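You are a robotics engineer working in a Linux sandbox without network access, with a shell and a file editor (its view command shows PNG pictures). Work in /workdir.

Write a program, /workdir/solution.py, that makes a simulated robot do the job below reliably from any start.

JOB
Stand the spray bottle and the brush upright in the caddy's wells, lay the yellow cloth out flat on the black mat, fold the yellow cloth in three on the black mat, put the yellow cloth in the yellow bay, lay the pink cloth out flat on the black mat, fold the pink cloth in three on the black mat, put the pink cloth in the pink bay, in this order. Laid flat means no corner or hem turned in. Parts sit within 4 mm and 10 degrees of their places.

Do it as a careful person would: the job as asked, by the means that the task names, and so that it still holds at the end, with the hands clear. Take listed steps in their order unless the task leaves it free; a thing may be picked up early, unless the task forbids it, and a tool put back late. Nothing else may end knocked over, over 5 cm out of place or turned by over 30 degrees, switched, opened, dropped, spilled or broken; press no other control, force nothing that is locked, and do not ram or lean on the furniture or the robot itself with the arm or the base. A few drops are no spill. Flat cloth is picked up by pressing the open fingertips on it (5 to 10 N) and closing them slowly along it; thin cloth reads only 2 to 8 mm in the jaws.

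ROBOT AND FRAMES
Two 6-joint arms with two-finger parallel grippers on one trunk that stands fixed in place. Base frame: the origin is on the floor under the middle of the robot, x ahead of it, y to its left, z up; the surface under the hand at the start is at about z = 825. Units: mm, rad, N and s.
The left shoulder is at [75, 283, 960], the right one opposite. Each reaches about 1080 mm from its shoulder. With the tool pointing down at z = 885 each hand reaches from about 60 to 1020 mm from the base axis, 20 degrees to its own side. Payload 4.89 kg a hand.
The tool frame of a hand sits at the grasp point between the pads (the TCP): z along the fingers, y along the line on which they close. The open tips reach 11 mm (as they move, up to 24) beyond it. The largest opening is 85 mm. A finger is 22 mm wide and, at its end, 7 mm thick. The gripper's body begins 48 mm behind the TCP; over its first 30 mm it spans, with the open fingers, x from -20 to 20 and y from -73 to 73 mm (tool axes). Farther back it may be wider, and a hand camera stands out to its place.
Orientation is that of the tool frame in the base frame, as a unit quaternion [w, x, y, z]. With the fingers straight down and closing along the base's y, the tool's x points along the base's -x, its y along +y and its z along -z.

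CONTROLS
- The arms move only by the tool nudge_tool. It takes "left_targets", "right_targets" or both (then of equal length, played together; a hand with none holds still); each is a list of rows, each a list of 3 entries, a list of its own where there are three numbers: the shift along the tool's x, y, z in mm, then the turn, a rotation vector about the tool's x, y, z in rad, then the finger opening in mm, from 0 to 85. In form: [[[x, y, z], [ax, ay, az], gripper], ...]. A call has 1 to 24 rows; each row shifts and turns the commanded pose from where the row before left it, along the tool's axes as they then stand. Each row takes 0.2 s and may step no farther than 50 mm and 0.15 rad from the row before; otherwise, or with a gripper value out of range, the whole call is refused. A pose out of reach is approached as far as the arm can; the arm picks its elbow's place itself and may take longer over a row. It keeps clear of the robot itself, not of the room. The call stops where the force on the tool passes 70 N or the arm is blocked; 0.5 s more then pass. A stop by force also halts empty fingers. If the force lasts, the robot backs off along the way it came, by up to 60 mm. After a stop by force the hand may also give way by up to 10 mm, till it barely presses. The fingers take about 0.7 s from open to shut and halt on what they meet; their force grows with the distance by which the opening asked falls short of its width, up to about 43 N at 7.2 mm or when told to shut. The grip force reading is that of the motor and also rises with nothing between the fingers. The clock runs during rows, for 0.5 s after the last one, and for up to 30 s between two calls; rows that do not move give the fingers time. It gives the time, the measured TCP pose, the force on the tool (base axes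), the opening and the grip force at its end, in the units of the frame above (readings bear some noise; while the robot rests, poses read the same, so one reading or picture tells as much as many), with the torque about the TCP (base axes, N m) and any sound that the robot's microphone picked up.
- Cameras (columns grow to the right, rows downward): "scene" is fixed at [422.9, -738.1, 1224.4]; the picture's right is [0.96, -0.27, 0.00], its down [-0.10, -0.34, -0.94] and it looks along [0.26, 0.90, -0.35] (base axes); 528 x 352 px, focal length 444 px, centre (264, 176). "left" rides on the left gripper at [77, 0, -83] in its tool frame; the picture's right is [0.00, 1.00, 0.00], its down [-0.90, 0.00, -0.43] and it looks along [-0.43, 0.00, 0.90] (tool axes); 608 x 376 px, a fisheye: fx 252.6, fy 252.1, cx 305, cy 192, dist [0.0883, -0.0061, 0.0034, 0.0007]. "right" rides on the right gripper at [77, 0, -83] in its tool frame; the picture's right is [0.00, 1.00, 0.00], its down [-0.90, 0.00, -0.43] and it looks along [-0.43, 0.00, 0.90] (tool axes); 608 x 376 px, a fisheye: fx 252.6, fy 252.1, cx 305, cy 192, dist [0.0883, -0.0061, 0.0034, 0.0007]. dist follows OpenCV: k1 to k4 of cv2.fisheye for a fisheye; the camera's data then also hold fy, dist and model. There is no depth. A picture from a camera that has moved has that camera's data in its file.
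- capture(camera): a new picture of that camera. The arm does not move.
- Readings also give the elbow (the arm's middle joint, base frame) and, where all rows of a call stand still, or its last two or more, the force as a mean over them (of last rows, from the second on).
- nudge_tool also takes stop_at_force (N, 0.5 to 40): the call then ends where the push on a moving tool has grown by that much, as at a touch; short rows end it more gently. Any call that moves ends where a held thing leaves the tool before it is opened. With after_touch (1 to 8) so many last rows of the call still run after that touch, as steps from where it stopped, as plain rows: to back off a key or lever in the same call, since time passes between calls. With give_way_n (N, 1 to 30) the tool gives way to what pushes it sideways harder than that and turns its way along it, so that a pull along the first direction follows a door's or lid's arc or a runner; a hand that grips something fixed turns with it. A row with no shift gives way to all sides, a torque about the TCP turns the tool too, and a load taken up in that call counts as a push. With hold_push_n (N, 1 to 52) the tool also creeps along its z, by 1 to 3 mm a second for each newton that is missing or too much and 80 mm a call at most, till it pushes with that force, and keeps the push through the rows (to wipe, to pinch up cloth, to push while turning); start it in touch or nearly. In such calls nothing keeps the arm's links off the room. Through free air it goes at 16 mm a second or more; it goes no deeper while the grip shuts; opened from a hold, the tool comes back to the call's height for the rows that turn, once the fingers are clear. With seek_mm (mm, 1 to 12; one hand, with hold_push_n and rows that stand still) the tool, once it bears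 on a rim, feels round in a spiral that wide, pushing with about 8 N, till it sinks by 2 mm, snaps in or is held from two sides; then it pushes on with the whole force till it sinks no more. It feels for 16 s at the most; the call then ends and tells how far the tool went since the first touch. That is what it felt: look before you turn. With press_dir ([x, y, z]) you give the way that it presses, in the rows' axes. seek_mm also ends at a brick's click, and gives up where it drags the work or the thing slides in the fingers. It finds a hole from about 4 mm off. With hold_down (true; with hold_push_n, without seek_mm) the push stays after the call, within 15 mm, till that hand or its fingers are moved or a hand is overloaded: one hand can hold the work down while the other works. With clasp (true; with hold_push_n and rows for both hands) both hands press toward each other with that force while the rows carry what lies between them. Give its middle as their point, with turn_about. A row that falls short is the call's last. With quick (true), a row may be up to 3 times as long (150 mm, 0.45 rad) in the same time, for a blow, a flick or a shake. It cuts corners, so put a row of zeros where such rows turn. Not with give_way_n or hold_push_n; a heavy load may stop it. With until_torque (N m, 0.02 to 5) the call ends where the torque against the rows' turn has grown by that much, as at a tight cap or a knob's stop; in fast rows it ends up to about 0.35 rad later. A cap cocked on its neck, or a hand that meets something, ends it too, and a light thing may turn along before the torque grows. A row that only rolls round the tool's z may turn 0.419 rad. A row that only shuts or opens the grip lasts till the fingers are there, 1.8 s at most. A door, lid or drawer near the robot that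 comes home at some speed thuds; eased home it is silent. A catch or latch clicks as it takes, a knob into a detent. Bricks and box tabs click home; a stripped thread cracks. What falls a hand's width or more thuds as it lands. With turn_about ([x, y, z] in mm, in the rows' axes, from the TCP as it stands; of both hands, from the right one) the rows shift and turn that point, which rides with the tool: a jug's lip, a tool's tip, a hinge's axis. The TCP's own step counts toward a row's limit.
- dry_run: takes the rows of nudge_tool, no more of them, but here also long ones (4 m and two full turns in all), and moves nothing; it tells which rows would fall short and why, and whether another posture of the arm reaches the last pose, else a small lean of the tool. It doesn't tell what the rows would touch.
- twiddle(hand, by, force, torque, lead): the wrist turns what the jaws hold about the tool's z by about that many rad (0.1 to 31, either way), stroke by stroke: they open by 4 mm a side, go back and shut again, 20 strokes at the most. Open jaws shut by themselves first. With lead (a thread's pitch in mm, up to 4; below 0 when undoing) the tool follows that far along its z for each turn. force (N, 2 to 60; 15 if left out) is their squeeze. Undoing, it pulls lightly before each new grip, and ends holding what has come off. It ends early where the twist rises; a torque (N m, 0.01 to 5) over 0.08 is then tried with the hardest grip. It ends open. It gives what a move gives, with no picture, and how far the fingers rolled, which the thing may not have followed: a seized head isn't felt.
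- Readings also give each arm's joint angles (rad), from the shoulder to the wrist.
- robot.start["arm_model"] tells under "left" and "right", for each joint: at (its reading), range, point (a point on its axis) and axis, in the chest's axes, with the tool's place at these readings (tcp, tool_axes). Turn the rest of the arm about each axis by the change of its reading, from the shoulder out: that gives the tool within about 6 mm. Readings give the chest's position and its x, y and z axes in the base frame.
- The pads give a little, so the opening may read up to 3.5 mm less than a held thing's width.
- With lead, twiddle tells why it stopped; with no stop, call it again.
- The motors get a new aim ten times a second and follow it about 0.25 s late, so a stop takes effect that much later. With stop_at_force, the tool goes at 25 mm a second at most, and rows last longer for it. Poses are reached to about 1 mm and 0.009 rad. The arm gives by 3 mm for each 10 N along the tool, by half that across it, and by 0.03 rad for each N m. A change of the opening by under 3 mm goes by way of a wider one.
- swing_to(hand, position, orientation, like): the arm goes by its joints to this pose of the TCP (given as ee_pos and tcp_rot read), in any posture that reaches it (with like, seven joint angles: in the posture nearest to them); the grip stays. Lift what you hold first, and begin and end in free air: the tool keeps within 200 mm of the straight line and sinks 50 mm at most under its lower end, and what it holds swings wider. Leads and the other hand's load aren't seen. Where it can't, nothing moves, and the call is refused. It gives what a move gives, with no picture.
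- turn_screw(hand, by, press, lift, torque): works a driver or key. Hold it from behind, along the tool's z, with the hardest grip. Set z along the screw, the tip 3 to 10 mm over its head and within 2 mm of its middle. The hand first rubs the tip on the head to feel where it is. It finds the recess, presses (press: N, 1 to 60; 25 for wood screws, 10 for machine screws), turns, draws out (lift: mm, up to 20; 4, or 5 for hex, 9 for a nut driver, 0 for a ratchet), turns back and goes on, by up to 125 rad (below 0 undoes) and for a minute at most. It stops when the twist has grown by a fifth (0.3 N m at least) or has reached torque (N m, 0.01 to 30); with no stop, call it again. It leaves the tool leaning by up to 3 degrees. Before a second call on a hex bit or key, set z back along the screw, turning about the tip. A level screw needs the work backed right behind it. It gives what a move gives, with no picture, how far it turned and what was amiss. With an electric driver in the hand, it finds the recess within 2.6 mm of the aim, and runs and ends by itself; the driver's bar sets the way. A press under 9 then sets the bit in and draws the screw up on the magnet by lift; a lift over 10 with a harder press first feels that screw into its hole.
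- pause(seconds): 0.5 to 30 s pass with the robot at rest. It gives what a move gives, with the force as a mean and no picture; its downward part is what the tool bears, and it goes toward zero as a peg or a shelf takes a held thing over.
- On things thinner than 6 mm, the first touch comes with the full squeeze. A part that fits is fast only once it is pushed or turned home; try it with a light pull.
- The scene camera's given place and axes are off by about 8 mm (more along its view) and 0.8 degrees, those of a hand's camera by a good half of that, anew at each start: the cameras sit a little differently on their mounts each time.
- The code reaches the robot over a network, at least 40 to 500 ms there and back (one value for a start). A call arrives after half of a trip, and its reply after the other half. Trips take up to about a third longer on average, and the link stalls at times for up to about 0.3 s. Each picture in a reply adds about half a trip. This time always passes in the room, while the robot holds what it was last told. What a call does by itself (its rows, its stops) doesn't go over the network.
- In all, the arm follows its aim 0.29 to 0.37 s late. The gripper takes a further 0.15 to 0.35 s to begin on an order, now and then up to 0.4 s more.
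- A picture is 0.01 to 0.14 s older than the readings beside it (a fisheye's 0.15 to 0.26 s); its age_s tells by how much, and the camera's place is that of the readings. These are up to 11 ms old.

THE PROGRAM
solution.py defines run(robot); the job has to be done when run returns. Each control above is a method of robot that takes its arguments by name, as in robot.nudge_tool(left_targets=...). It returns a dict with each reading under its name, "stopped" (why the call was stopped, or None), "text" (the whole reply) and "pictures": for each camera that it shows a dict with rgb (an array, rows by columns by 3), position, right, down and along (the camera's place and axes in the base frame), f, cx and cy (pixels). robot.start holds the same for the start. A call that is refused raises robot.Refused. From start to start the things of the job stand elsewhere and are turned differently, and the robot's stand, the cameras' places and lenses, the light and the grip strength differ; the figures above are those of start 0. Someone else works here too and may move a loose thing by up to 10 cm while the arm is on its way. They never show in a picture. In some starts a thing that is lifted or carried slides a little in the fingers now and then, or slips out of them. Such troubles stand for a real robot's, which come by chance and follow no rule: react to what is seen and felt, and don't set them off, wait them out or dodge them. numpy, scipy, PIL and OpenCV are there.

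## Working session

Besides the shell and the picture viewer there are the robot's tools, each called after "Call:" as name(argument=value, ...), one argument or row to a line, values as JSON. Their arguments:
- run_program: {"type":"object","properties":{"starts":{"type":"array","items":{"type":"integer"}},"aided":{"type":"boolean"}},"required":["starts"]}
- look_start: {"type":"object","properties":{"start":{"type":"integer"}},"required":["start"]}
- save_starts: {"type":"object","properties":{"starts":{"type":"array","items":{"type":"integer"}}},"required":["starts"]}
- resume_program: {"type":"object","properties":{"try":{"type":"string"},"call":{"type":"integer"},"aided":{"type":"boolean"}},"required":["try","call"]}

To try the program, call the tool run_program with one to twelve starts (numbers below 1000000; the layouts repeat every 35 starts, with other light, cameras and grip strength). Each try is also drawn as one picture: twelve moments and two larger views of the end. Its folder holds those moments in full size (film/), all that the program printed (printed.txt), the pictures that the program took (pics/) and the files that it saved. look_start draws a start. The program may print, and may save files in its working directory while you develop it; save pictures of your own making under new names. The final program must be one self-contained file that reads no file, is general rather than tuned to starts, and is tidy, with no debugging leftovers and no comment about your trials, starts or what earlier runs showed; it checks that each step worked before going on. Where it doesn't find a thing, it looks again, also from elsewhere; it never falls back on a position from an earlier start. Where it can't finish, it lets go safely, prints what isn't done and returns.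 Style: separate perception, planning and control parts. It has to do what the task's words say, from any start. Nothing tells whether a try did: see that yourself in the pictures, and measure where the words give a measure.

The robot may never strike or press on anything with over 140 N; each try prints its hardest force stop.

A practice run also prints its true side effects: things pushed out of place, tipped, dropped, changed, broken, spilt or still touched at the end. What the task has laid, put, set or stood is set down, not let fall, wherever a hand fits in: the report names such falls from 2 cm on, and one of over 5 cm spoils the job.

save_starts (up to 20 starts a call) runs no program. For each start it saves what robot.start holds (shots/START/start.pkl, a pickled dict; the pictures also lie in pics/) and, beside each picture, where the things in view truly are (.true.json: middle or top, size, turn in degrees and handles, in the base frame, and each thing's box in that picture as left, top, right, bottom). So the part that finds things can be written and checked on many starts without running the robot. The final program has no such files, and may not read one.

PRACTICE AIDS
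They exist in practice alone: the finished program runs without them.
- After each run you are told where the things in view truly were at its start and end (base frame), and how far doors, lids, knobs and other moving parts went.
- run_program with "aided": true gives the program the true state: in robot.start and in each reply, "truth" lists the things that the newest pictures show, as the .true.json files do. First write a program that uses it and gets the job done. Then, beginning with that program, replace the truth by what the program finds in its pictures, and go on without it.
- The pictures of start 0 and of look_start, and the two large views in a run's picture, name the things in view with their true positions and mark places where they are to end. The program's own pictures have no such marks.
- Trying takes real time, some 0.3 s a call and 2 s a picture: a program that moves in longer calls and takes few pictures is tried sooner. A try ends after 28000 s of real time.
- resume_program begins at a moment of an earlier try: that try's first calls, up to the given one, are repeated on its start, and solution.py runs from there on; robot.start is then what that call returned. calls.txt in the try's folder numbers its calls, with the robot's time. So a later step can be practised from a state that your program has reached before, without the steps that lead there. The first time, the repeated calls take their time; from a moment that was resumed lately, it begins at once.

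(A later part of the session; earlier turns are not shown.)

```bash
cd /workdir && cat src/10_geometry.py src/20_camera.py src/21_cloth.py
```

```text
from collections import namedtuple
from itertools import permutations, product

import cv2
import numpy as np
from scipy.ndimage import gaussian_filter1d, map_coordinates
from scipy.optimize import least_squares
from scipy.spatial.transform import Rotation

# ----------------------------------------------------------------------------
# Known sizes (mm) and shared geometry
# ----------------------------------------------------------------------------

LEFT, RIGHT = HANDS = ("left", "right")
OTHER = {LEFT: RIGHT, RIGHT: LEFT}
TABLE_Z = 825.0
MAT_SIDE, MAT_THICKNESS = 306.0, 2.0
TABLE_EDGE = -165.0             # on the mat's two sides toward the robot, from its middle
CLOTH_SIDE = 246.0
CADDY_SIZE, CADDY_FLOOR, WALL_HEIGHT, WELL_DEPTH = np.array([244.0, 338.0]), 4.0, 22.0, 24.5
BAYS = {"yellow": np.array([-60.0, 25.0]), "pink": np.array([60.0, 25.0])}      # in the caddy's frame
BAY_SIZE = np.array([114.0, 280.0])
TIP = 24.0                      # nearly shut fingertips reach this far beyond the TCP
OPEN = 85.0
UP = np.array([0.0, 0.0, 1.0])
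U, V = np.eye(2)

deg = np.radians
UPRIGHT = np.zeros(2)

# The place of a hand's shut fingertips, the heading that its camera looks toward, its opening and
# the lean of its fingers (a level vector: the way they point, as long as the angle). None: as before.
Pose = namedtuple("Pose", "p yaw grip lean", defaults=(None,) * 4)


class Failed(Exception):
    """A step that could not be done."""


def unit(v):
    v = np.asarray(v, float)
    return v / max(np.linalg.norm(v), 1e-9)


def norm(v):
    return np.linalg.norm(v, axis=-1)


def cross2(a, b):
    return a[..., 0] * b[..., 1] - a[..., 1] * b[..., 0]


def perp(v):
    return np.array([-v[1], v[0]])


def heading(v):
    return np.arctan2(v[1], v[0])


def direction(angle):
    return np.array([np.cos(angle), np.sin(angle)])


def turned(v, angle):
    return v * np.cos(angle) + perp(v) * np.sin(angle)


def wrap(angle, around=0.0, period=2 * np.pi):
    return around + (angle - around + period / 2) % period - period / 2


def spin(angle):
    return Rotation.from_euler("z", angle).as_matrix()


def tool_axes(pose):
    tilt = Rotation.from_rotvec([pose.lean[1], -pose.lean[0], 0.0]).as_matrix()
    return tilt @ spin(pose.yaw) @ np.diag([-1.0, 1.0, -1.0])


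def tcp(pose):
    return pose.p - TIP * tool_axes(pose)[:, 2]


def yaw_and_lean(axes):
    lean = unit(axes[:2, 2]) * np.arccos(np.clip(-axes[2, 2], -1, 1))
    level = Rotation.from_rotvec([lean[1], -lean[0], 0.0]).as_matrix().T @ axes
    return heading(-level[:, 0]), lean


def blend(a, b, t):
    return Pose(*(x + (y - x) * t for x, y in zip(a, b)))


class Frame:
    """A level frame: u and v lie along a surface, h is the height over it."""

    def __init__(self, origin, yaw):
        self.origin, self.yaw, self.axes = np.array(origin, float), yaw, spin(yaw)

    def world(self, uv, h=0.0):
        uv = np.asarray(uv, float)[..., :2]
        local = np.concatenate([uv, np.broadcast_to(h, uv.shape[:-1])[..., None]], -1)
        return self.origin + local @ self.axes.T

    def local(self, p):
        return (np.asarray(p, float) - self.origin) @ self.axes

    def along(self, uv):
        """A direction on the surface, in the base frame."""
        return self.axes[:, :2] @ uv


# ----------------------------------------------------------------------------
# Perception: cameras
# ----------------------------------------------------------------------------

class View:
    """A fisheye picture of a hand's camera with its projection."""

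    def __init__(self, picture, hand, opening, mount_error=np.zeros(6)):
        self.rgb, self.hand, self.opening = np.asarray(picture["rgb"], np.uint8), hand, opening
        self.focal = np.array([picture["f"], picture.get("fy", picture["f"])])
        self.centre = np.array([picture["cx"], picture["cy"]])
        self.dist = np.asarray(picture.get("dist", np.zeros(4)), float)
        self._given_place = np.array(picture["position"], float)
        self._given_axes = np.array([picture[k] for k in ("right", "down", "along")], float)
        self.correct(mount_error)

    def correct(self, mount_error):
        """Applies the camera's shift and turn on its mount, both in its own axes."""
        self.place = self._given_place + mount_error[:3] @ self._given_axes
        self.axes = Rotation.from_rotvec(mount_error[3:]).as_matrix().T @ self._given_axes

    def _bend(self, angle):
        return 1 + sum(k * angle ** (2 * i + 2) for i, k in enumerate(self.dist))

    def project(self, points):
        q = (np.asarray(points, float) - self.place) @ self.axes.T
        radius = np.maximum(np.hypot(q[..., 0], q[..., 1]), 1e-9)
        angle = np.arctan2(radius, q[..., 2])
        return q[..., :2] * (angle * self._bend(angle) / radius)[..., None] * self.focal + self.centre

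    def ray(self, pixels):
        m = (np.asarray(pixels, float) - self.centre) / self.focal
        bent = np.maximum(norm(m), 1e-9)
        angle = bent
        for _ in range(12):
            angle = bent / self._bend(angle)
        sideways = m * (np.sin(angle) / bent)[..., None]
        return np.concatenate([sideways, np.cos(angle)[..., None]], -1) @ self.axes

    def on_plane(self, pixels, z):
        ray = self.ray(pixels)
        return self.place + ray * (z - self.place[2]) / ray[..., 2:]

    def sees(self, pixels):
        """Whether pixels lie in the picture and clear of the hand's own fingers."""
        x, y = pixels[..., 0], pixels[..., 1]
        height, width = self.rgb.shape[:2]
        m = (pixels - self.centre) / self.focal
        inside = (x > 2) & (x < width - 3) & (y > 2) & (y < height - 3) & (norm(m) < 1.18)
        side, below = np.abs(m[..., 0]), m[..., 1] - 0.10
        gap = self.opening / 250.0
        finger = (below > 0) & (side > gap - 0.09) & (side < gap + 0.2 + 1.35 * below)
        return inside & ~finger & (below < 0.52)

    def sample(self, points, image):
        """The image's values where the points show, and whether they do."""
        pixels = self.project(points)
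        values = map_coordinates(image, [pixels[..., 1], pixels[..., 0]], order=1, mode="nearest")
        return values, self.sees(pixels)

    def grey(self):
        return cv2.cvtColor(self.rgb, cv2.COLOR_RGB2GRAY).astype(np.float32)

    def from_above(self, frame, grid, h=0.0):
        """The picture redrawn on a grid of a level plane, and where that is valid."""
        pixels = self.project(frame.world(grid, h)).astype(np.float32)
        return cv2.remap(self.rgb, pixels[..., 0], pixels[..., 1], cv2.INTER_CUBIC), self.sees(pixels)


def square_grid(centre, half, step):
    """Points of a square, as a picture seen from above: u to the right, v upward."""
    ticks = np.arange(-half + step / 2, half, step)
    return np.stack(np.meshgrid(centre[0] + ticks, centre[1] - ticks), -1)


def rectangle_rim(size, spacing, margin):
    """Points along a rectangle's sides, their outward normals and the sides' distances."""
    points, normals = [], []
    for k in range(4):
        normal = np.round(direction(k * np.pi / 2))
        out, along = size[k % 2] / 2, size[1 - k % 2] / 2 - margin
        for t in np.arange(-along, along + 1e-6, spacing):
            points.append(normal * out + perp(normal) * t)
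            normals.append(normal)
    return np.array(points), np.array(normals)


def find_edges(view, image, frame, points, normals, reach, least, h=0.0):
    """Pixels near the points where the image rises most along the normals, and which were found."""
    step = 0.25
    offsets = np.arange(-reach - 2, reach + 2 + step / 2, step)
    across = points[:, None] + normals[:, None] * offsets[:, None]
    profile, seen = view.sample(frame.world(across, np.reshape(h, (-1, 1))), image)
    slope = gaussian_filter1d(profile, 3, axis=1, order=1, mode="nearest")
    best = np.clip(np.argmax(slope[:, 8:-8], 1) + 8, 8, len(offsets) - 9)
    window = best[:, None] + np.arange(-8, 9)
    rows = np.arange(len(points))[:, None]
    weight = np.maximum(slope[rows, window] - 0.5 * slope[rows, best[:, None]], 0) + 1e-9
    found = (offsets[window] * weight).sum(1) / weight.sum(1)
    rise = profile[rows, window][:, -1] - profile[rows, window][:, 0]
    good = seen.all(1) & (rise > least) & (np.abs(found) < reach - step)
    return view.project(frame.world(points + normals * found[:, None], h)), good


# ----------------------------------------------------------------------------
# Perception: the mat, and the cameras' mounts measured on it
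# ----------------------------------------------------------------------------

def find_mat(views):
    """The frame of the dark square with a bright rim, roughly; None if there is none."""
    step, best = 4.0, (0.0, None)
    grid = square_grid((0, 0), 520, step)
    inner, outer = (int(round(s / step)) | 1 for s in (MAT_SIDE - 10, MAT_SIDE + 26))
    for yaw in deg(np.arange(-90, 0, 3.0)):
        frame = Frame([600, 0, TABLE_Z + MAT_THICKNESS], yaw)
        dark, bright, count = np.zeros((3,) + grid.shape[:2], np.float32)
        for view in views:
            rgb, seen = view.from_above(frame, grid)
            white = np.percentile(view.grey(), 85)
            value, spread = rgb.max(-1), np.ptp(rgb, axis=-1)
            dark += seen & (value < 0.6 * white) & (value > 0.08 * white) & (spread < 0.2 * white)
            bright += seen & (rgb.min(-1) > 0.6 * white)
            count += seen
        dark, bright = dark / np.maximum(count, 1), bright / np.maximum(count, 1)
        total = lambda image, size: cv2.boxFilter(image, -1, (size, size), normalize=False)
        rim = (total(bright, outer) - total(bright, inner + 4)) / (outer ** 2 - (inner + 4) ** 2)
        score = total(dark - bright, inner) / inner ** 2 + 0.5 * rim
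        index = np.unravel_index(np.argmax(score), score.shape)
        if score[index] > best[0]:
            best = (score[index], Frame(frame.world(grid[index]), yaw))
    return best[1] if best[0] > 0.85 else None


def fit_mounts(views, mat):
    """Fits the mat's place and both cameras' mount errors to the mat's edges in the views.

    Returns the mat's frame, the mount errors by hand and the edges' scatter in mm.
    """
    points, normals = rectangle_rim((MAT_SIDE, MAT_SIDE), 6.0, 12.0)
    images = [np.sqrt(view.grey()) for view in views]
    spread = np.r_[[4.0] * 3, [0.008] * 3]

    def unpack(x):
        mounts = {LEFT: x[4:10] * spread, RIGHT: x[10:16] * spread}
        for view in views:
            view.correct(mounts[view.hand])
        return Frame([x[0], x[1], mat.origin[2]], x[2] / 100), mounts

    def misses(x, edges):
        frame, _ = unpack(x)
        parts = []
        for view, (pixels, good) in zip(views, edges):
            at = view.on_plane(pixels[good], frame.origin[2])
            miss = (frame.local(at)[:, :2] * normals[good]).sum(1) - MAT_SIDE / 2
            scale = norm(at - view.place) ** 2 / (view.place[2] - frame.origin[2]) / 250
            parts.append(miss / scale - x[3])
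        return np.concatenate(parts)

    x = np.r_[mat.origin[:2], mat.yaw * 100, np.zeros(13)]
    for reach in (16.0, 6.0, 3.0, 2.0):
        frame, _ = unpack(x)
        edges = [find_edges(v, image, frame, points, normals, reach, 1.5) for v, image in zip(views, images)]
        x = least_squares(lambda x: np.r_[misses(x, edges), x[3], 0.3 * x[4:]], x,
                          loss="cauchy", f_scale=reach / 4).x
    left_over = misses(x, edges)
    frame, mounts = unpack(x)
    return frame, mounts, (np.median(np.abs(left_over)) if len(left_over) > 200 else np.inf)


# ----------------------------------------------------------------------------
# Perception: cloth
# ----------------------------------------------------------------------------

Dye = namedtuple("Dye", "hues saturation weights")
DYES = {"yellow": Dye((17, 35), 110, (0.5, 0.5, -1.0)), "pink": Dye((150, 179), 55, (1.0, -1.0, 0.0))}

# A point of the rim that sticks out; trust (0 to 1) tells how much it looks like a cut corner,
# and bends how crooked the rim is after and before it.
Corner = namedtuple("Corner", "at inward trust bends", defaults=((0.0, 0.0),))


def colour_mask(rgb, colour):
    """Where the colour shows, out to half its strength at a blurred edge."""
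    dye = DYES[colour]
    hue, saturation, value = cv2.split(cv2.cvtColor(rgb, cv2.COLOR_RGB2HSV))
    strength = cv2.GaussianBlur(rgb.astype(np.float32) @ np.float32(dye.weights), (0, 0), 1.0)
    right_hue = (hue > dye.hues[0]) & (hue < dye.hues[1]) & (value > 25)
    pure = cv2.morphologyEx((right_hue & (saturation > dye.saturation)).astype(np.uint8), cv2.MORPH_OPEN, disc(1))
    if not pure.any():
        return pure > 0
    core = cv2.erode(cv2.morphologyEx(pure, cv2.MORPH_CLOSE, disc(3)), disc(8))
    full = cv2.dilate(strength * pure, disc(7))
    rim = (cv2.dilate(pure, disc(4)) > 0) & (strength > 0.5 * full) & (strength > 0.25 * np.median(strength[pure > 0]))
    return rim | (core > 0)


def disc(radius):
    return cv2.getStructuringElement(cv2.MORPH_ELLIPSE, (2 * radius + 1,) * 2)


def fit_line(points):
    """Middle, direction (first to last point) and scatter of points along a line."""
    middle = points.mean(0)
    along = np.linalg.svd(points - middle, full_matrices=False)[2][0]
    along = along * np.sign(along @ (points[-1] - points[0]))
    return middle, along, cross2(points - middle, along).std()


class Outline:
    """The rim of a cloth seen from above: points a millimetre apart, anticlockwise; and dark creases within it."""

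    def __init__(self, points, hidden, creases):
        self.points, self.hidden, self.creases = points, hidden, creases
        twice = cross2(points, np.roll(points, -1, 0))
        self.area = twice.sum() / 2
        self.centre = ((points + np.roll(points, -1, 0)) * twice[:, None]).sum(0) / (3 * twice.sum())
        self.corners = self._corners()

    def rim_point(self, i):
        p, n = self.points, len(self.points)
        return Corner(p[i], unit(perp(p[(i + 15) % n] - p[i - 15])), 0.0)

    def _corners(self):
        p, n = self.points, len(self.points)
        before, after = p - np.roll(p, 9, 0), np.roll(p, -9, 0) - p
        turn = np.arctan2(cross2(before, after), (before * after).sum(1))
        corners = []
        for i in np.flatnonzero(turn > deg(25)):
            near = np.arange(i - 12, i + 13) % n
            if turn[i] == turn[near].max() and not self.hidden[near].any():
                inward = unit(perp(unit(p[(i + 20) % n] - p[(i + 3) % n]) + unit(p[i - 3] - p[i - 20])))
                bends = [fit_line(p[(i + s * np.arange(4, 60)) % n])[2] for s in (1, -1)]
                corners.append(Corner(p[i], inward, (self._squareness(i, 18) + self._squareness(i, 40)) / 2, bends))
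        return corners

    def _squareness(self, i, leg):
        """How well two straight hems of this length meet in a sharp right angle at point i."""
        p, n = self.points, len(self.points)
        (m0, d0, e0), (m1, d1, e1) = (fit_line(p[(i + s * np.arange(4, leg)) % n]) for s in (-1, 1))
        if abs(cross2(d0, d1)) < 0.3:
            return 0.0
        meet = m0 + d0 * cross2(m1 - m0, d1) / cross2(d0, d1)
        angle = np.arccos(np.clip(d0 @ d1, -1, 1))
        rounding = max(norm(p[np.arange(i - 8, i + 9) % n] - meet).min() - 1.5, 0)
        return np.exp(-((angle - np.pi / 2) / deg(20)) ** 2 - (rounding / 2.5) ** 2 - ((e0 + e1) * 15 / leg) ** 2)


def find_creases(rgb, rim):
    """The pixels within a contour that lie in narrow shadows."""
    inside = cv2.fillPoly(np.zeros(rgb.shape[:2], np.uint8), [rim], 1)
    red = cv2.GaussianBlur(rgb[..., 0].astype(np.float32), (0, 0), 2) * inside
    depth = cv2.morphologyEx(red, cv2.MORPH_BLACKHAT, disc(14))
    return (depth > 0.07 * np.median(red[inside > 0])) & (cv2.erode(inside, disc(6)) > 0)


def find_cloth(view, frame, colour, allowed, centre=(0, 0), half=270, h=1.0):
    """The outline of the largest patch of the colour within allowed(u, v); None if there is none."""
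    step = 0.5
    grid = square_grid(centre, half, step)
    rgb, seen = view.from_above(frame, grid, h)
    seen &= allowed(grid[..., 0], grid[..., 1])
    mask = colour_mask(rgb * seen[..., None], colour).astype(np.uint8)
    rims = cv2.findContours(mask, cv2.RETR_EXTERNAL, cv2.CHAIN_APPROX_NONE)[0]
    rim = max(rims, key=cv2.contourArea, default=None)
    if rim is None or cv2.contourArea(rim) * step ** 2 < 1500:
        return None
    cols, rows = rim[:, 0].T
    unseen = cv2.dilate(np.pad(~seen, 1, constant_values=True).astype(np.uint8), disc(3))[1:-1, 1:-1]
    points = gaussian_filter1d(grid[rows, cols], 1.5, axis=0, mode="wrap")
    length = np.r_[0, np.cumsum(norm(np.diff(points, axis=0)))]
    even = np.arange(0, length[-1], 1.0)
    hidden = np.interp(even, length, unseen[rows, cols]) > 0
    points = np.stack([np.interp(even, length, points[:, k]) for k in (0, 1)], 1)
    outline = Outline(points, hidden, grid[::2, ::2][find_creases(rgb, rim)[::2, ::2]])
    DEBUG_outline(rgb, grid, outline)
    return outline


class Box:
    """The rectangle that most of an outline follows; its axes a and b are those nearest u and v."""

    def __init__(self, outline):
        p = outline.points[~outline.hidden]
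        along = np.roll(p, -8, 0) - np.roll(p, 8, 0)
        headings = np.arctan2(along[:, 1], along[:, 0])
        angle = np.angle(np.exp(4j * headings).sum()) / 4
        for width in deg([20, 10, 5]):
            off = wrap(headings - angle, 0, np.pi / 2)
            angle += np.average(off, weights=np.exp(-(off / width) ** 2) + 1e-9)
        self.angle, self.axes = angle, np.array([direction(angle), perp(direction(angle))])
        limits = np.zeros((2, 2))
        for k, axis in enumerate(self.axes):
            for side, sign in enumerate((-1, 1)):
                facing = np.abs(wrap(headings - heading(perp(sign * axis)))) < deg(20)
                reach = (p[facing] if facing.sum() > 15 else p) @ axis * sign
                limits[k, side] = sign * np.percentile(reach, 65 if facing.sum() > 15 else 100)
        self.size = limits[:, 1] - limits[:, 0]
        self.centre = limits.mean(1) @ self.axes
        self.outline = outline

    def point(self, ab):
        return self.centre + np.asarray(ab, float) @ self.axes

    def corner(self, signs):
        return self.point(np.asarray(signs) * self.size / 2)

    def inward(self, signs):
        return unit(-np.asarray(signs, float) @ self.axes)

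    def missing(self, signs):
        """How far the cloth stays short of a corner of the box, along the diagonal."""
        return ((self.outline.points - self.corner(signs)) @ self.inward(signs)).min()

    def tip(self, signs):
        """The cloth's own corner nearest to one of the box; its trust is nil if the rim is blunt there."""
        near = [c for c in self.outline.corners if norm(c.at - self.corner(signs)) < 60]
        blunt = Corner(self.corner(signs) + self.missing(signs) * self.inward(signs), self.inward(signs), 0.0)
        return max(near + [blunt], key=lambda corner: corner.trust)

    def misfit(self):
        """How far the outline strays from the box at most."""
        outside = np.abs((self.outline.points - self.centre) @ self.axes.T) - self.size / 2
        return np.abs(outside.max(1)).max()

    def hem_point(self, k, side, across):
        """The point of the rim on one side along axis k, at a given place along the other."""
        local = (self.outline.points - self.centre) @ self.axes.T
        near = local[(local[:, k] * side > 0) & (np.abs(local[:, 1 - k] - across) < 8), k]
        reach = np.median(near) if len(near) else side * self.size[k] / 2
        return self.centre + reach * self.axes[k] + across * self.axes[1 - k]

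    def spread(self):
        """Whether the cloth lies open, though perhaps rumpled."""
        return self.outline.area > 0.87 * CLOTH_SIDE ** 2 and np.abs(self.size - CLOTH_SIDE).max() < 28

    def blunt_corners(self):
        return [signs for signs in BOX_CORNERS if self.tip(signs).trust < 0.3]

    def creased_at(self, signs):
        """Whether shadows on the cloth show a fold on top of it at a corner."""
        return (norm(self.outline.creases - self.corner(signs)) < 2 * self.missing(signs) + 25).sum() > 10

    def flat(self):
        """Whether the cloth lies on the mat at its full size, with straight hems and four sharp corners."""
        return (self.outline.area > 0.97 * CLOTH_SIDE ** 2 and np.abs(self.size - CLOTH_SIDE).max() < 6
                and self.misfit() < 6 and not self.blunt_corners() and max(map(self.missing, BOX_CORNERS)) < 5
                and np.abs(self.outline.points).max() < MAT_SIDE / 2 - 3 and abs(self.angle) < deg(8))

    def folded_to(self, width):
        return abs(self.size[0] - width) < 0.06 * width + 4 and abs(self.size[1] - CLOTH_SIDE) < 16 and self.misfit() < 11


BOX_CORNERS = ((-1, -1), (1, -1), (1, 1), (-1, 1))

# A folded cloth in its bay: its middle, its size and its turn, in the bay's frame.
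Strip = namedtuple("Strip", "centre size angle")


def find_strip(view, bay):
    """The folded cloth on a floor of its own colour, found by the shadow along its edges; None if none shows."""
    points, normals = rectangle_rim((72.0, 240.0), 4.0, 8.0)
    shadow = -100 * np.log(cv2.GaussianBlur(view.rgb[..., 0].astype(np.float32), (0, 0), 0.6) + 10)
    pixels, good = find_edges(view, shadow, bay, points, normals, 16.0, 5.0, 4.0)
    at, normals = bay.local(view.on_plane(pixels[good], bay.origin[2] + 4.0))[:, :2], normals[good]

    def misses(x):
        return (((at - x[:2]) @ spin(x[4] / 100)[:2, :2]) * normals).sum(1) - np.abs(normals) @ x[2:4] / 2
    x = least_squares(misses, [0.0, 0.0, 80.0, CLOTH_SIDE, 0.0], loss="cauchy", f_scale=2.0).x if good.sum() > 60 else None
    DEBUG_strip(view, pixels[good], x, good.mean(), x is not None and (np.abs(misses(x)) < 3).sum() / len(good))
    if x is None or (np.abs(misses(x)) < 3).sum() < 0.45 * len(good):
        return None
    return Strip(x[:2], x[2:4], x[4] / 100)
```

```bash
cd /workdir && cat src/22_things.py src/30_arms.py src/31_holds.py
```

```text
# ----------------------------------------------------------------------------
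# Perception: the caddy
# ----------------------------------------------------------------------------

def find_caddy(view):
    """The frame of the caddy's floor, found by its yellow and its pink bay; None if it isn't in view."""
    step, best = 4.0, (0.0, None)
    grid = square_grid((0, 0), 400, step)
    bay = tuple(int(round(s / step)) | 1 for s in BAY_SIZE)
    apart = int(round((BAYS["pink"] - BAYS["yellow"])[0] / step))
    for yaw in deg(np.arange(-90, 0, 3.0)):
        frame = Frame(np.r_[view.place[:2], TABLE_Z + CADDY_FLOOR], yaw)
        rgb, seen = view.from_above(frame, grid)
        yellow, pink = (cv2.blur(np.float32(colour_mask(rgb, colour) & seen), bay) for colour in BAYS)
        score = np.minimum(yellow[:, :-apart], pink[:, apart:]) + 0.2 * (yellow[:, :-apart] + pink[:, apart:])
        index = np.unravel_index(np.argmax(score), score.shape)
        if score[index] > best[0]:
            best = (score[index], Frame(frame.world(grid[index] - BAYS["yellow"]), yaw))
    return fit_caddy(view, best[1]) if best[0] > 0.8 else None


def fit_caddy(view, caddy):
    """Fits the caddy's frame to the edges of the bays' floors, or of the walls that hide them."""
    rim, outward_normals = rectangle_rim(BAY_SIZE, 5.0, 8.0)
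    points, normals = np.concatenate([rim + bay for bay in BAYS.values()]), np.tile(outward_normals, (2, 1))
    greyness = -cv2.GaussianBlur(np.ptp(view.rgb, axis=-1).astype(np.float32), (0, 0), 0.7)
    x = np.r_[caddy.origin[:2], caddy.yaw * 100, 0.0]

    def frame_of(x):
        return Frame([x[0], x[1], caddy.origin[2]], x[2] / 100)

    for reach in (14.0, 6.0, 3.0):
        frame = frame_of(x)
        behind_wall = ((frame.local(view.place)[:2] - points) * normals).sum(1) > 0
        h = np.where(behind_wall, WALL_HEIGHT, 0.0)
        pixels, good = find_edges(view, greyness, frame, points, normals, reach, 10.0, h)
        if min((np.abs(normals[good, k]) > 0).sum() for k in (0, 1)) < 20:
            return None
        at = view.on_plane(pixels[good], frame.origin[2] + h[good, None])

        def misses(x):
            return ((frame_of(x).local(at)[:, :2] - points[good]) * normals[good]).sum(1) - x[3]
        x = least_squares(lambda x: np.r_[misses(x), x[3]], x, loss="cauchy", f_scale=reach / 4).x
    DEBUG_caddy(misses(x), normals[good], points[good], x[3])
    return frame_of(x) if np.median(np.abs(misses(x))) < 1.2 else None


def find_well(view, caddy, thing):
    """The middle of the floor of a thing's well, found by the bore's bright rim; None if that isn't seen."""
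    normals = direction(deg(np.arange(0, 360, 10.0))).T
    circle = np.r_[thing.well, thing.bore / 2]
    for reach in (4.0, 2.0):
        pixels, good = find_edges(view, view.grey(), caddy, circle[:2] + circle[2] * normals, normals, reach, 6.0, WELL_DEPTH)
        if good.sum() < 20:
            return None
        at = caddy.local(view.on_plane(pixels[good], caddy.origin[2] + WELL_DEPTH))[:, :2]
        circle = least_squares(lambda c: norm(at - c[:2]) - c[2], circle, loss="cauchy", f_scale=0.5).x
    DEBUG_well(thing, circle, good)
    return caddy.world(circle[:2]) if abs(circle[2] - thing.bore / 2) < 1.5 else None


# ----------------------------------------------------------------------------
# Perception: the bottle and the brush
# ----------------------------------------------------------------------------

# Each is a stack of cylinders (from, to, radius, shade) with a well in the caddy's frame.
BLUE, DARK, PALE = (1.0, 0.0), (0.0, 1.0), (0.0, 0.0)
Thing = namedtuple("Thing", "name parts width length well bore")
BOTTLE = Thing("spray bottle", ((0, 20, 17.0, PALE), (20, 70, 17.0, BLUE), (70, 80, 17.0, PALE), (80, 86, 11.0, PALE),
                                (86, 113, 9.3, BLUE)), 34.0, 114.0, np.array([-60.0, -144.0]), 35.5)
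BRUSH = Thing("brush", ((0, 51, 7.5, BLUE), (51, 64, 7.5, PALE), (64, 73, 7.8, DARK), (73, 83, 9.0, DARK)),
              15.0, 85.0, np.array([60.0, -144.0]), 16.5)
THINGS = (BOTTLE, BRUSH)

# Where a thing is: the middle of its foot, the way to its head, and how well the pictures agree (0 to 1).
Sighting = namedtuple("Sighting", "foot axis match", defaults=(0.0,))


class Shades:
    """How blue and how dark each pixel of a view is, to compare with a thing's outline."""

    def __init__(self, view):
        rgb = view.rgb.astype(np.float32)
        least = rgb.min(-1)
        rgb /= np.median(rgb[(least >= np.percentile(least, 75)) & (least <= np.percentile(least, 95))], 0)
        red, green, blue = np.moveaxis(rgb, -1, 0)
        blueness = np.clip(((blue - np.maximum(red, 0.7 * green)) / (blue + red + 0.2) - 0.1) / 0.2, 0, 1)
        darkness = np.clip((0.55 - rgb.max(-1)) / 0.2, 0, 1) * (1 - blueness)
        rows, cols = np.indices(blueness.shape)
        self.view, self.maps, self.seen = view, np.dstack([blueness, darkness]), view.sees(np.dstack([cols, rows]))

    def blue_patches(self):
        """The middle pixels of the patches of blue."""
        _, _, sizes, middles = cv2.connectedComponentsWithStats(np.uint8((self.maps[..., 0] > 0.5) & self.seen))
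        return [middle for middle, size in zip(middles[1:], sizes[1:, cv2.CC_STAT_AREA]) if 15 < size < 9000]

    def _draw(self, thing, sighting, hidden_up_to):
        """A thing's shades and cover in a window of the picture, and that window."""
        foot, axis = sighting.foot, sighting.axis
        across = unit(np.cross(axis, [0.6, 0.0, 0.8]))
        ring = direction(deg(np.arange(0, 360, 15.0))).T @ np.array([across, np.cross(axis, across)])
        eye = (self.view.place - foot) @ axis
        parts = sorted(((max(low, hidden_up_to), high, radius, shade) for low, high, radius, shade in thing.parts
                        if high > hidden_up_to), key=lambda part: -abs((part[0] + part[1]) / 2 - eye))
        hulls = [self.view.project(np.concatenate([foot + end * axis + radius * ring for end in (low, high)]))
                 for low, high, radius, _ in parts]
        size = np.array(self.seen.shape[::-1])
        low, high = (np.clip(np.int32(edge), 0, size) for edge in (np.min(hulls, (0, 1)) - 5, np.max(hulls, (0, 1)) + 6))
        if (high - low).min() < 4:
            return None, None
        fine = np.zeros((*(high - low)[::-1] * 4, 3), np.float32)
        for hull, part in zip(hulls, parts):
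            cv2.fillConvexPoly(fine, cv2.convexHull(np.int32(((hull - low) * 4 + 1.5) * 16)), (*part[3], 1.0), shift=4)
        drawn = cv2.GaussianBlur(cv2.resize(fine, tuple(map(int, high - low)), interpolation=cv2.INTER_AREA), (0, 0), 0.7)
        return drawn, np.s_[low[1]:high[1], low[0]:high[0]]

    def match(self, thing, sighting, hidden_up_to=0.0):
        """How well the picture shows the thing at that place, from 0 to 1."""
        drawn, window = self._draw(thing, sighting, hidden_up_to)
        if drawn is None:
            return 0.0
        wanted, cover, shown = drawn[..., :2], drawn[..., 2], self.maps[window]
        seen = self.seen[window][..., None]
        near = cv2.dilate(cover, disc(3))
        weight = np.dstack([near, 0.8 * cover + 0.2 * near]) * seen
        both, either = ((weight * join(wanted, shown)).sum((0, 1)) for join in (np.minimum, np.maximum))
        amount = (wanted * seen).sum((0, 1))
        worst = (both / (either + 1))[amount > 0.2 * amount.max()].min(initial=1.0)
        in_view = amount.sum() / (wanted.sum() + 1)
        return (both.sum() / (either.sum() + 5) * worst) ** 0.5 * min(1.0, in_view / 0.6)

    def strike_off(self, thing, sighting):
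        """Leaves out the pixels of a thing that is known, so that it isn't taken for another."""
        drawn, window = self._draw(thing, sighting, 0.0)
        if drawn is not None:
            self.seen[window] &= cv2.dilate(drawn[..., 2], disc(2)) < 0.3


def climb(score, start, first_step, last_step):
    """The best point near start, by ever smaller steps along each axis."""
    best, value, step = np.array(start, float), score(np.array(start, float)), first_step
    steps = np.r_[np.eye(len(best)), -np.eye(len(best))]
    while step >= last_step:
        tries = [(score(point), point) for point in best + step * steps]
        better, point = max(tries, key=lambda option: option[0])
        if better > value:
            best, value = point, better
        else:
            step /= 2
    return best, value


def refine(shades, thing, sighting, first_step=4.0, last_step=0.25):
    """The sighting, shifted on the table (and turned, if it lies) to agree best with these views."""
    def moved(x):
        turn = spin(x[2] / thing.length * 2) if len(x) > 2 else np.eye(3)
        half = sighting.axis * thing.length / 2
        return Sighting(sighting.foot + np.r_[x[:2], 0.0] + half - turn @ half, turn @ sighting.axis)
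    x, match = climb(lambda x: np.mean([s.match(thing, moved(x)) for s in shades]),
                     np.zeros(2 if sighting.axis[2] > 0.5 else 3), first_step, last_step)
    return moved(x)._replace(match=match)


def find_thing(shades, thing, floor_at):
    """The best sighting of a thing, standing or lying; floor_at(p) is the table's height, None off it."""
    guesses = []
    for pixel in shades.blue_patches():
        for low, high, _, shade in thing.parts:
            for axis in [UP] + [np.r_[direction(a), 0.0] for a in deg(np.arange(0, 360, 20.0))] if shade == BLUE else []:
                rise = (low + high) / 2 if axis[2] else thing.width / 2
                floor = floor_at(shades.view.on_plane(pixel, TABLE_Z + rise))
                if floor is not None:
                    guess = Sighting(shades.view.on_plane(pixel, floor + rise) - (low + high) / 2 * axis, axis)
                    guesses.append(guess._replace(match=shades.match(thing, guess)))
    guesses.sort(key=lambda guess: -guess.match)
    best = [g for g in guesses if g.axis[2]][:3] + [g for g in guesses if not g.axis[2]][:2]
    return max((refine([shades], thing, guess, last_step=1.0) for guess in best),
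               key=lambda sighting: sighting.match + 0.05 * sighting.axis[2], default=None)


# ----------------------------------------------------------------------------
# Planning: what the arms can reach
# ----------------------------------------------------------------------------

SHOULDER = {LEFT: np.array([60.0, 420.0, 960.0]), RIGHT: np.array([60.0, -420.0, 960.0])}
SIDE = {LEFT: 1.0, RIGHT: -1.0}
ARM_LENGTH, WRIST_OFFSET, WRIST_LINK, HAND_LENGTH = 788.0, 127.0, 100.0, 266.0
ROLL_RANGE = deg(160)


def arm_heading(hand, p):
    """Heading of the arm's plane with the hand at p: the middle of the wrist's roll."""
    out = (p - SHOULDER[hand])[:2]
    return heading(out) + SIDE[hand] * np.arcsin(min(WRIST_OFFSET / norm(out), 1))


def outward(hand, p):
    return unit((p - SHOULDER[hand])[:2])


def wrist(hand, p, lean):
    """Where the wrist's two outer joints meet, and the forearm's end."""
    along = tool_axes(Pose(p, 0.0, OPEN, lean))[:, 2]
    last = p - HAND_LENGTH * along
    across = np.cross(UP, np.r_[direction(arm_heading(hand, last)), 0.0])
    middle = last - WRIST_LINK * unit(np.cross(along, across))
    return middle, middle + SIDE[hand] * WRIST_OFFSET * across


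def reaches(hand, p, lean=UPRIGHT):
    return norm(wrist(hand, p, lean)[1] - SHOULDER[hand]) <= ARM_LENGTH


def lean_to_reach(hand, p, toward=None, start=UPRIGHT):
    """The least further lean, outward or along a given way, that brings p within reach."""
    toward = outward(hand, p) if toward is None else toward
    for angle in deg(np.arange(0, 52, 2.0)):
        if reaches(hand, p, start + angle * toward):
            break
    return start + angle * toward


def within_reach(hand, pose):
    """The pose, leaning outward if the arm needs that to get there."""
    return pose if reaches(hand, pose.p, pose.lean) else pose._replace(lean=lean_to_reach(hand, pose.p))


def in_roll_range(hand, p, yaw):
    return abs(yaw - arm_heading(hand, p)) <= ROLL_RANGE


def tip_rise(opening):
    """How far open fingertips stay short of shut ones."""
    return np.interp(opening, [0, 20, 40, 60, 85], [0.0, -0.2, 1.2, 5.0, 13.0])


def hand_balls(hand, pose):
    """Balls that enclose a hand with its camera and wrist: centres and radii."""
    half = pose.grip / 2
    fingers = ((half + 4, 10, 13), (half + 10, -15, 16), (half / 2 + 30, -40, 20), (half / 4 + 42, -68, 21))
    balls = np.array([(0, s * y, z, r) for s in (-1, 1) for y, z, r in fingers]
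                     + [(0, 0, -100, 42), (0, 0, -150, 44), (0, 0, -200, 44), (0, 0, -250, 48),
                        (84, 0, -92, 30), (60, 0, -125, 28), (-52, 0, -150, 26)], float)
    middle, forearm = wrist(hand, pose.p, pose.lean)
    links = [middle, (middle + forearm) / 2, forearm]
    return np.r_[tcp(pose) + balls[:, :3] @ tool_axes(pose).T, links], np.r_[balls[:, 3], 55, 55, 58]


def gap_between(left, right):
    (a, ra), (b, rb) = hand_balls(LEFT, left), hand_balls(RIGHT, right)
    return (norm(a[:, None] - b) - ra[:, None] - rb).min()


class Obstacles:
    """The table, the caddy as a block, and other things as posts: by name, rows of x, y, top and radius."""

    def __init__(self, caddy):
        self.caddy, self.posts = caddy, {}

    def note(self, thing, sighting):
        self.posts[thing.name] = np.array([np.r_[centre[:2], centre[2] + radius, radius] for centre, radius in
                                           zip(*thing_balls(thing, sighting.foot, sighting.axis))])

    def room(self, hand, pose, without=None):
        """How far a hand stays off them; its fingertips may touch the table."""
        centres, radii = hand_balls(hand, pose)
        return min((centres[:, 2] - TABLE_Z - radii)[radii > 16].min(), self.room_for(centres, radii, without))

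    def room_for(self, centres, radii, without=None):
        local = self.caddy.local(centres)
        outside = np.c_[np.abs(local[:, :2]) - CADDY_SIZE / 2, local[:, 2] - WELL_DEPTH]
        gaps = [room_among(posts, centres, radii) for name, posts in self.posts.items() if name != without]
        return min([(norm(np.maximum(outside, 0)) - radii).min()] + gaps)


def room_among(posts, centres, radii):
    aside = norm(centres[:, None, :2] - posts[:, :2]) - posts[:, 3]
    above = centres[:, 2:] - posts[:, 2]
    return (np.hypot(np.maximum(aside, 0), np.maximum(above, 0)) - radii[:, None]).min(initial=np.inf)


def thing_balls(thing, foot, axis):
    radius = max(part[2] for part in thing.parts)
    along = np.linspace(radius, thing.length - radius, 5)
    return foot + along[:, None] * axis, np.full(5, radius)


# ----------------------------------------------------------------------------
# Planning: how the left hand holds the bottle and the brush
# ----------------------------------------------------------------------------

# A hold on a standing thing: the fingertips' height on it, the fingers' angle to it (below 0 with the
# camera on the upper side), and the opening that the hand comes with.
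Hold = namedtuple("Hold", "height tilt opening")
HOLDS = {BOTTLE.name: [Hold(48.0, deg(tilt), 70.0) for tilt in (0, -20, -30)],
         BRUSH.name: [Hold(36.0, deg(tilt), 50.0) for tilt in (-30, -36, -42)]}
RIGHTING_TILT = deg(45)
CLEAR = 140.0                   # height at which the fingers pass over everything on the table
YAWS = deg(np.arange(-360, 361, 10.0))


def holding_pose(hold, foot, yaw):
    """The hand's pose with that hold on a thing that stands on foot."""
    lean = hold.tilt * direction(yaw)
    return Pose(foot + np.r_[8 * lean, hold.height], yaw, hold.opening, lean)


def raised(pose, by):
    return pose._replace(p=pose.p + by * UP)


class HoldPlanner:
    """Chooses holds and headings that the left arm reaches, with the most room round the hand."""

    def __init__(self, obstacles):
        self.obstacles = obstacles

    def _room(self, thing, pose):
        """The room round a pose and over it, as far as that matters; None if it is out of reach."""
        if all(in_roll_range(LEFT, p.p, p.yaw) and reaches(LEFT, p.p, p.lean) for p in (pose, raised(pose, 60.0))):
            return min(self.obstacles.room(LEFT, pose, thing.name), 18.0)
        return None

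    def _best_yaw(self, thing, hold, foot, liking):
        options = [(self._room(thing, holding_pose(hold, foot, yaw)), yaw) for yaw in YAWS]
        options = [(room + liking(yaw), yaw) for room, yaw in options if room is not None and room > 0]
        return max(options, default=(None, None))[1]

    def placing(self, thing, foot, holds):
        """The first of these holds, with its yaw, in which the thing can be stood on a place."""
        for hold in holds:
            yaw = self._best_yaw(thing, hold, foot, lambda yaw: -2 * abs(yaw - arm_heading(LEFT, foot)))
            if yaw is not None:
                return hold, yaw
        raise Failed(f"the {thing.name}'s place is out of reach")

    def picking(self, thing, hold, foot, later_yaw, heaps):
        """The yaw at which to take a standing thing, with the fingers off the heaps of cloth."""
        def liking(yaw):
            cloth = room_among(heaps, *hand_balls(LEFT, holding_pose(hold, foot, yaw)))
            return 0.5 * min(cloth, 10.0) - 1.5 * abs(yaw - later_yaw)
        yaw = self._best_yaw(thing, hold, foot, liking)
        if yaw is None:
            raise Failed(f"the {thing.name} stands out of reach")
        return yaw

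    def across(self, thing, sighting, tilt):
        """The pose in which to take a lying thing, with the fingers tilted toward its foot."""
        p = sighting.foot + 0.45 * thing.length * sighting.axis + (2 + 11 * np.sin(tilt) - thing.width / 2) * UP
        middle = arm_heading(LEFT, p)
        off = wrap(heading(sighting.axis) - middle, 0.0, 2 * np.pi if tilt else np.pi)
        yaw = middle + np.clip(off, -ROLL_RANGE, ROLL_RANGE)
        lean = -tilt * direction(yaw) if tilt else lean_to_reach(LEFT, p, direction(yaw))
        return Pose(p, yaw, thing.width + 26.0, lean)

    def can_right(self, thing, sighting):
        """Whether a lying thing can be taken so that a quarter turn of the wrist stands it up."""
        pose = self.across(thing, sighting, RIGHTING_TILT)
        return reaches(LEFT, raised(pose, 130.0).p, pose.lean) and self.obstacles.room(LEFT, pose, thing.name) > -2

    def carrying(self, thing, hold, start, end, heaps):
        """The lowest clear way that keeps a thing upright from one foot and yaw to another."""
        steps = np.linspace(0, 1, int(norm(end[0] - start[0]) / 25 + abs(end[1] - start[1]) / ROW_TURN / 2) + 2)
        for lift in (50.0, 70.0, 100.0, 135.0):
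            feet = [np.r_[start[0][:2] * (1 - t) + end[0][:2] * t, TABLE_Z + lift] for t in steps]
            poses = [holding_pose(hold, foot, start[1] * (1 - t) + end[1] * t) for foot, t in zip(feet, steps)]
            loads = [thing_balls(thing, foot, UP) for foot in feet]
            if min([self.obstacles.room(LEFT, pose, thing.name) for pose in poses[1:-1]]
                   + [self.obstacles.room_for(*load, thing.name) for load in loads]
                   + [room_among(heaps, *load) for load in loads]) > 8.0:
                break
        return [pose._replace(grip=0.0) for pose in poses]
```

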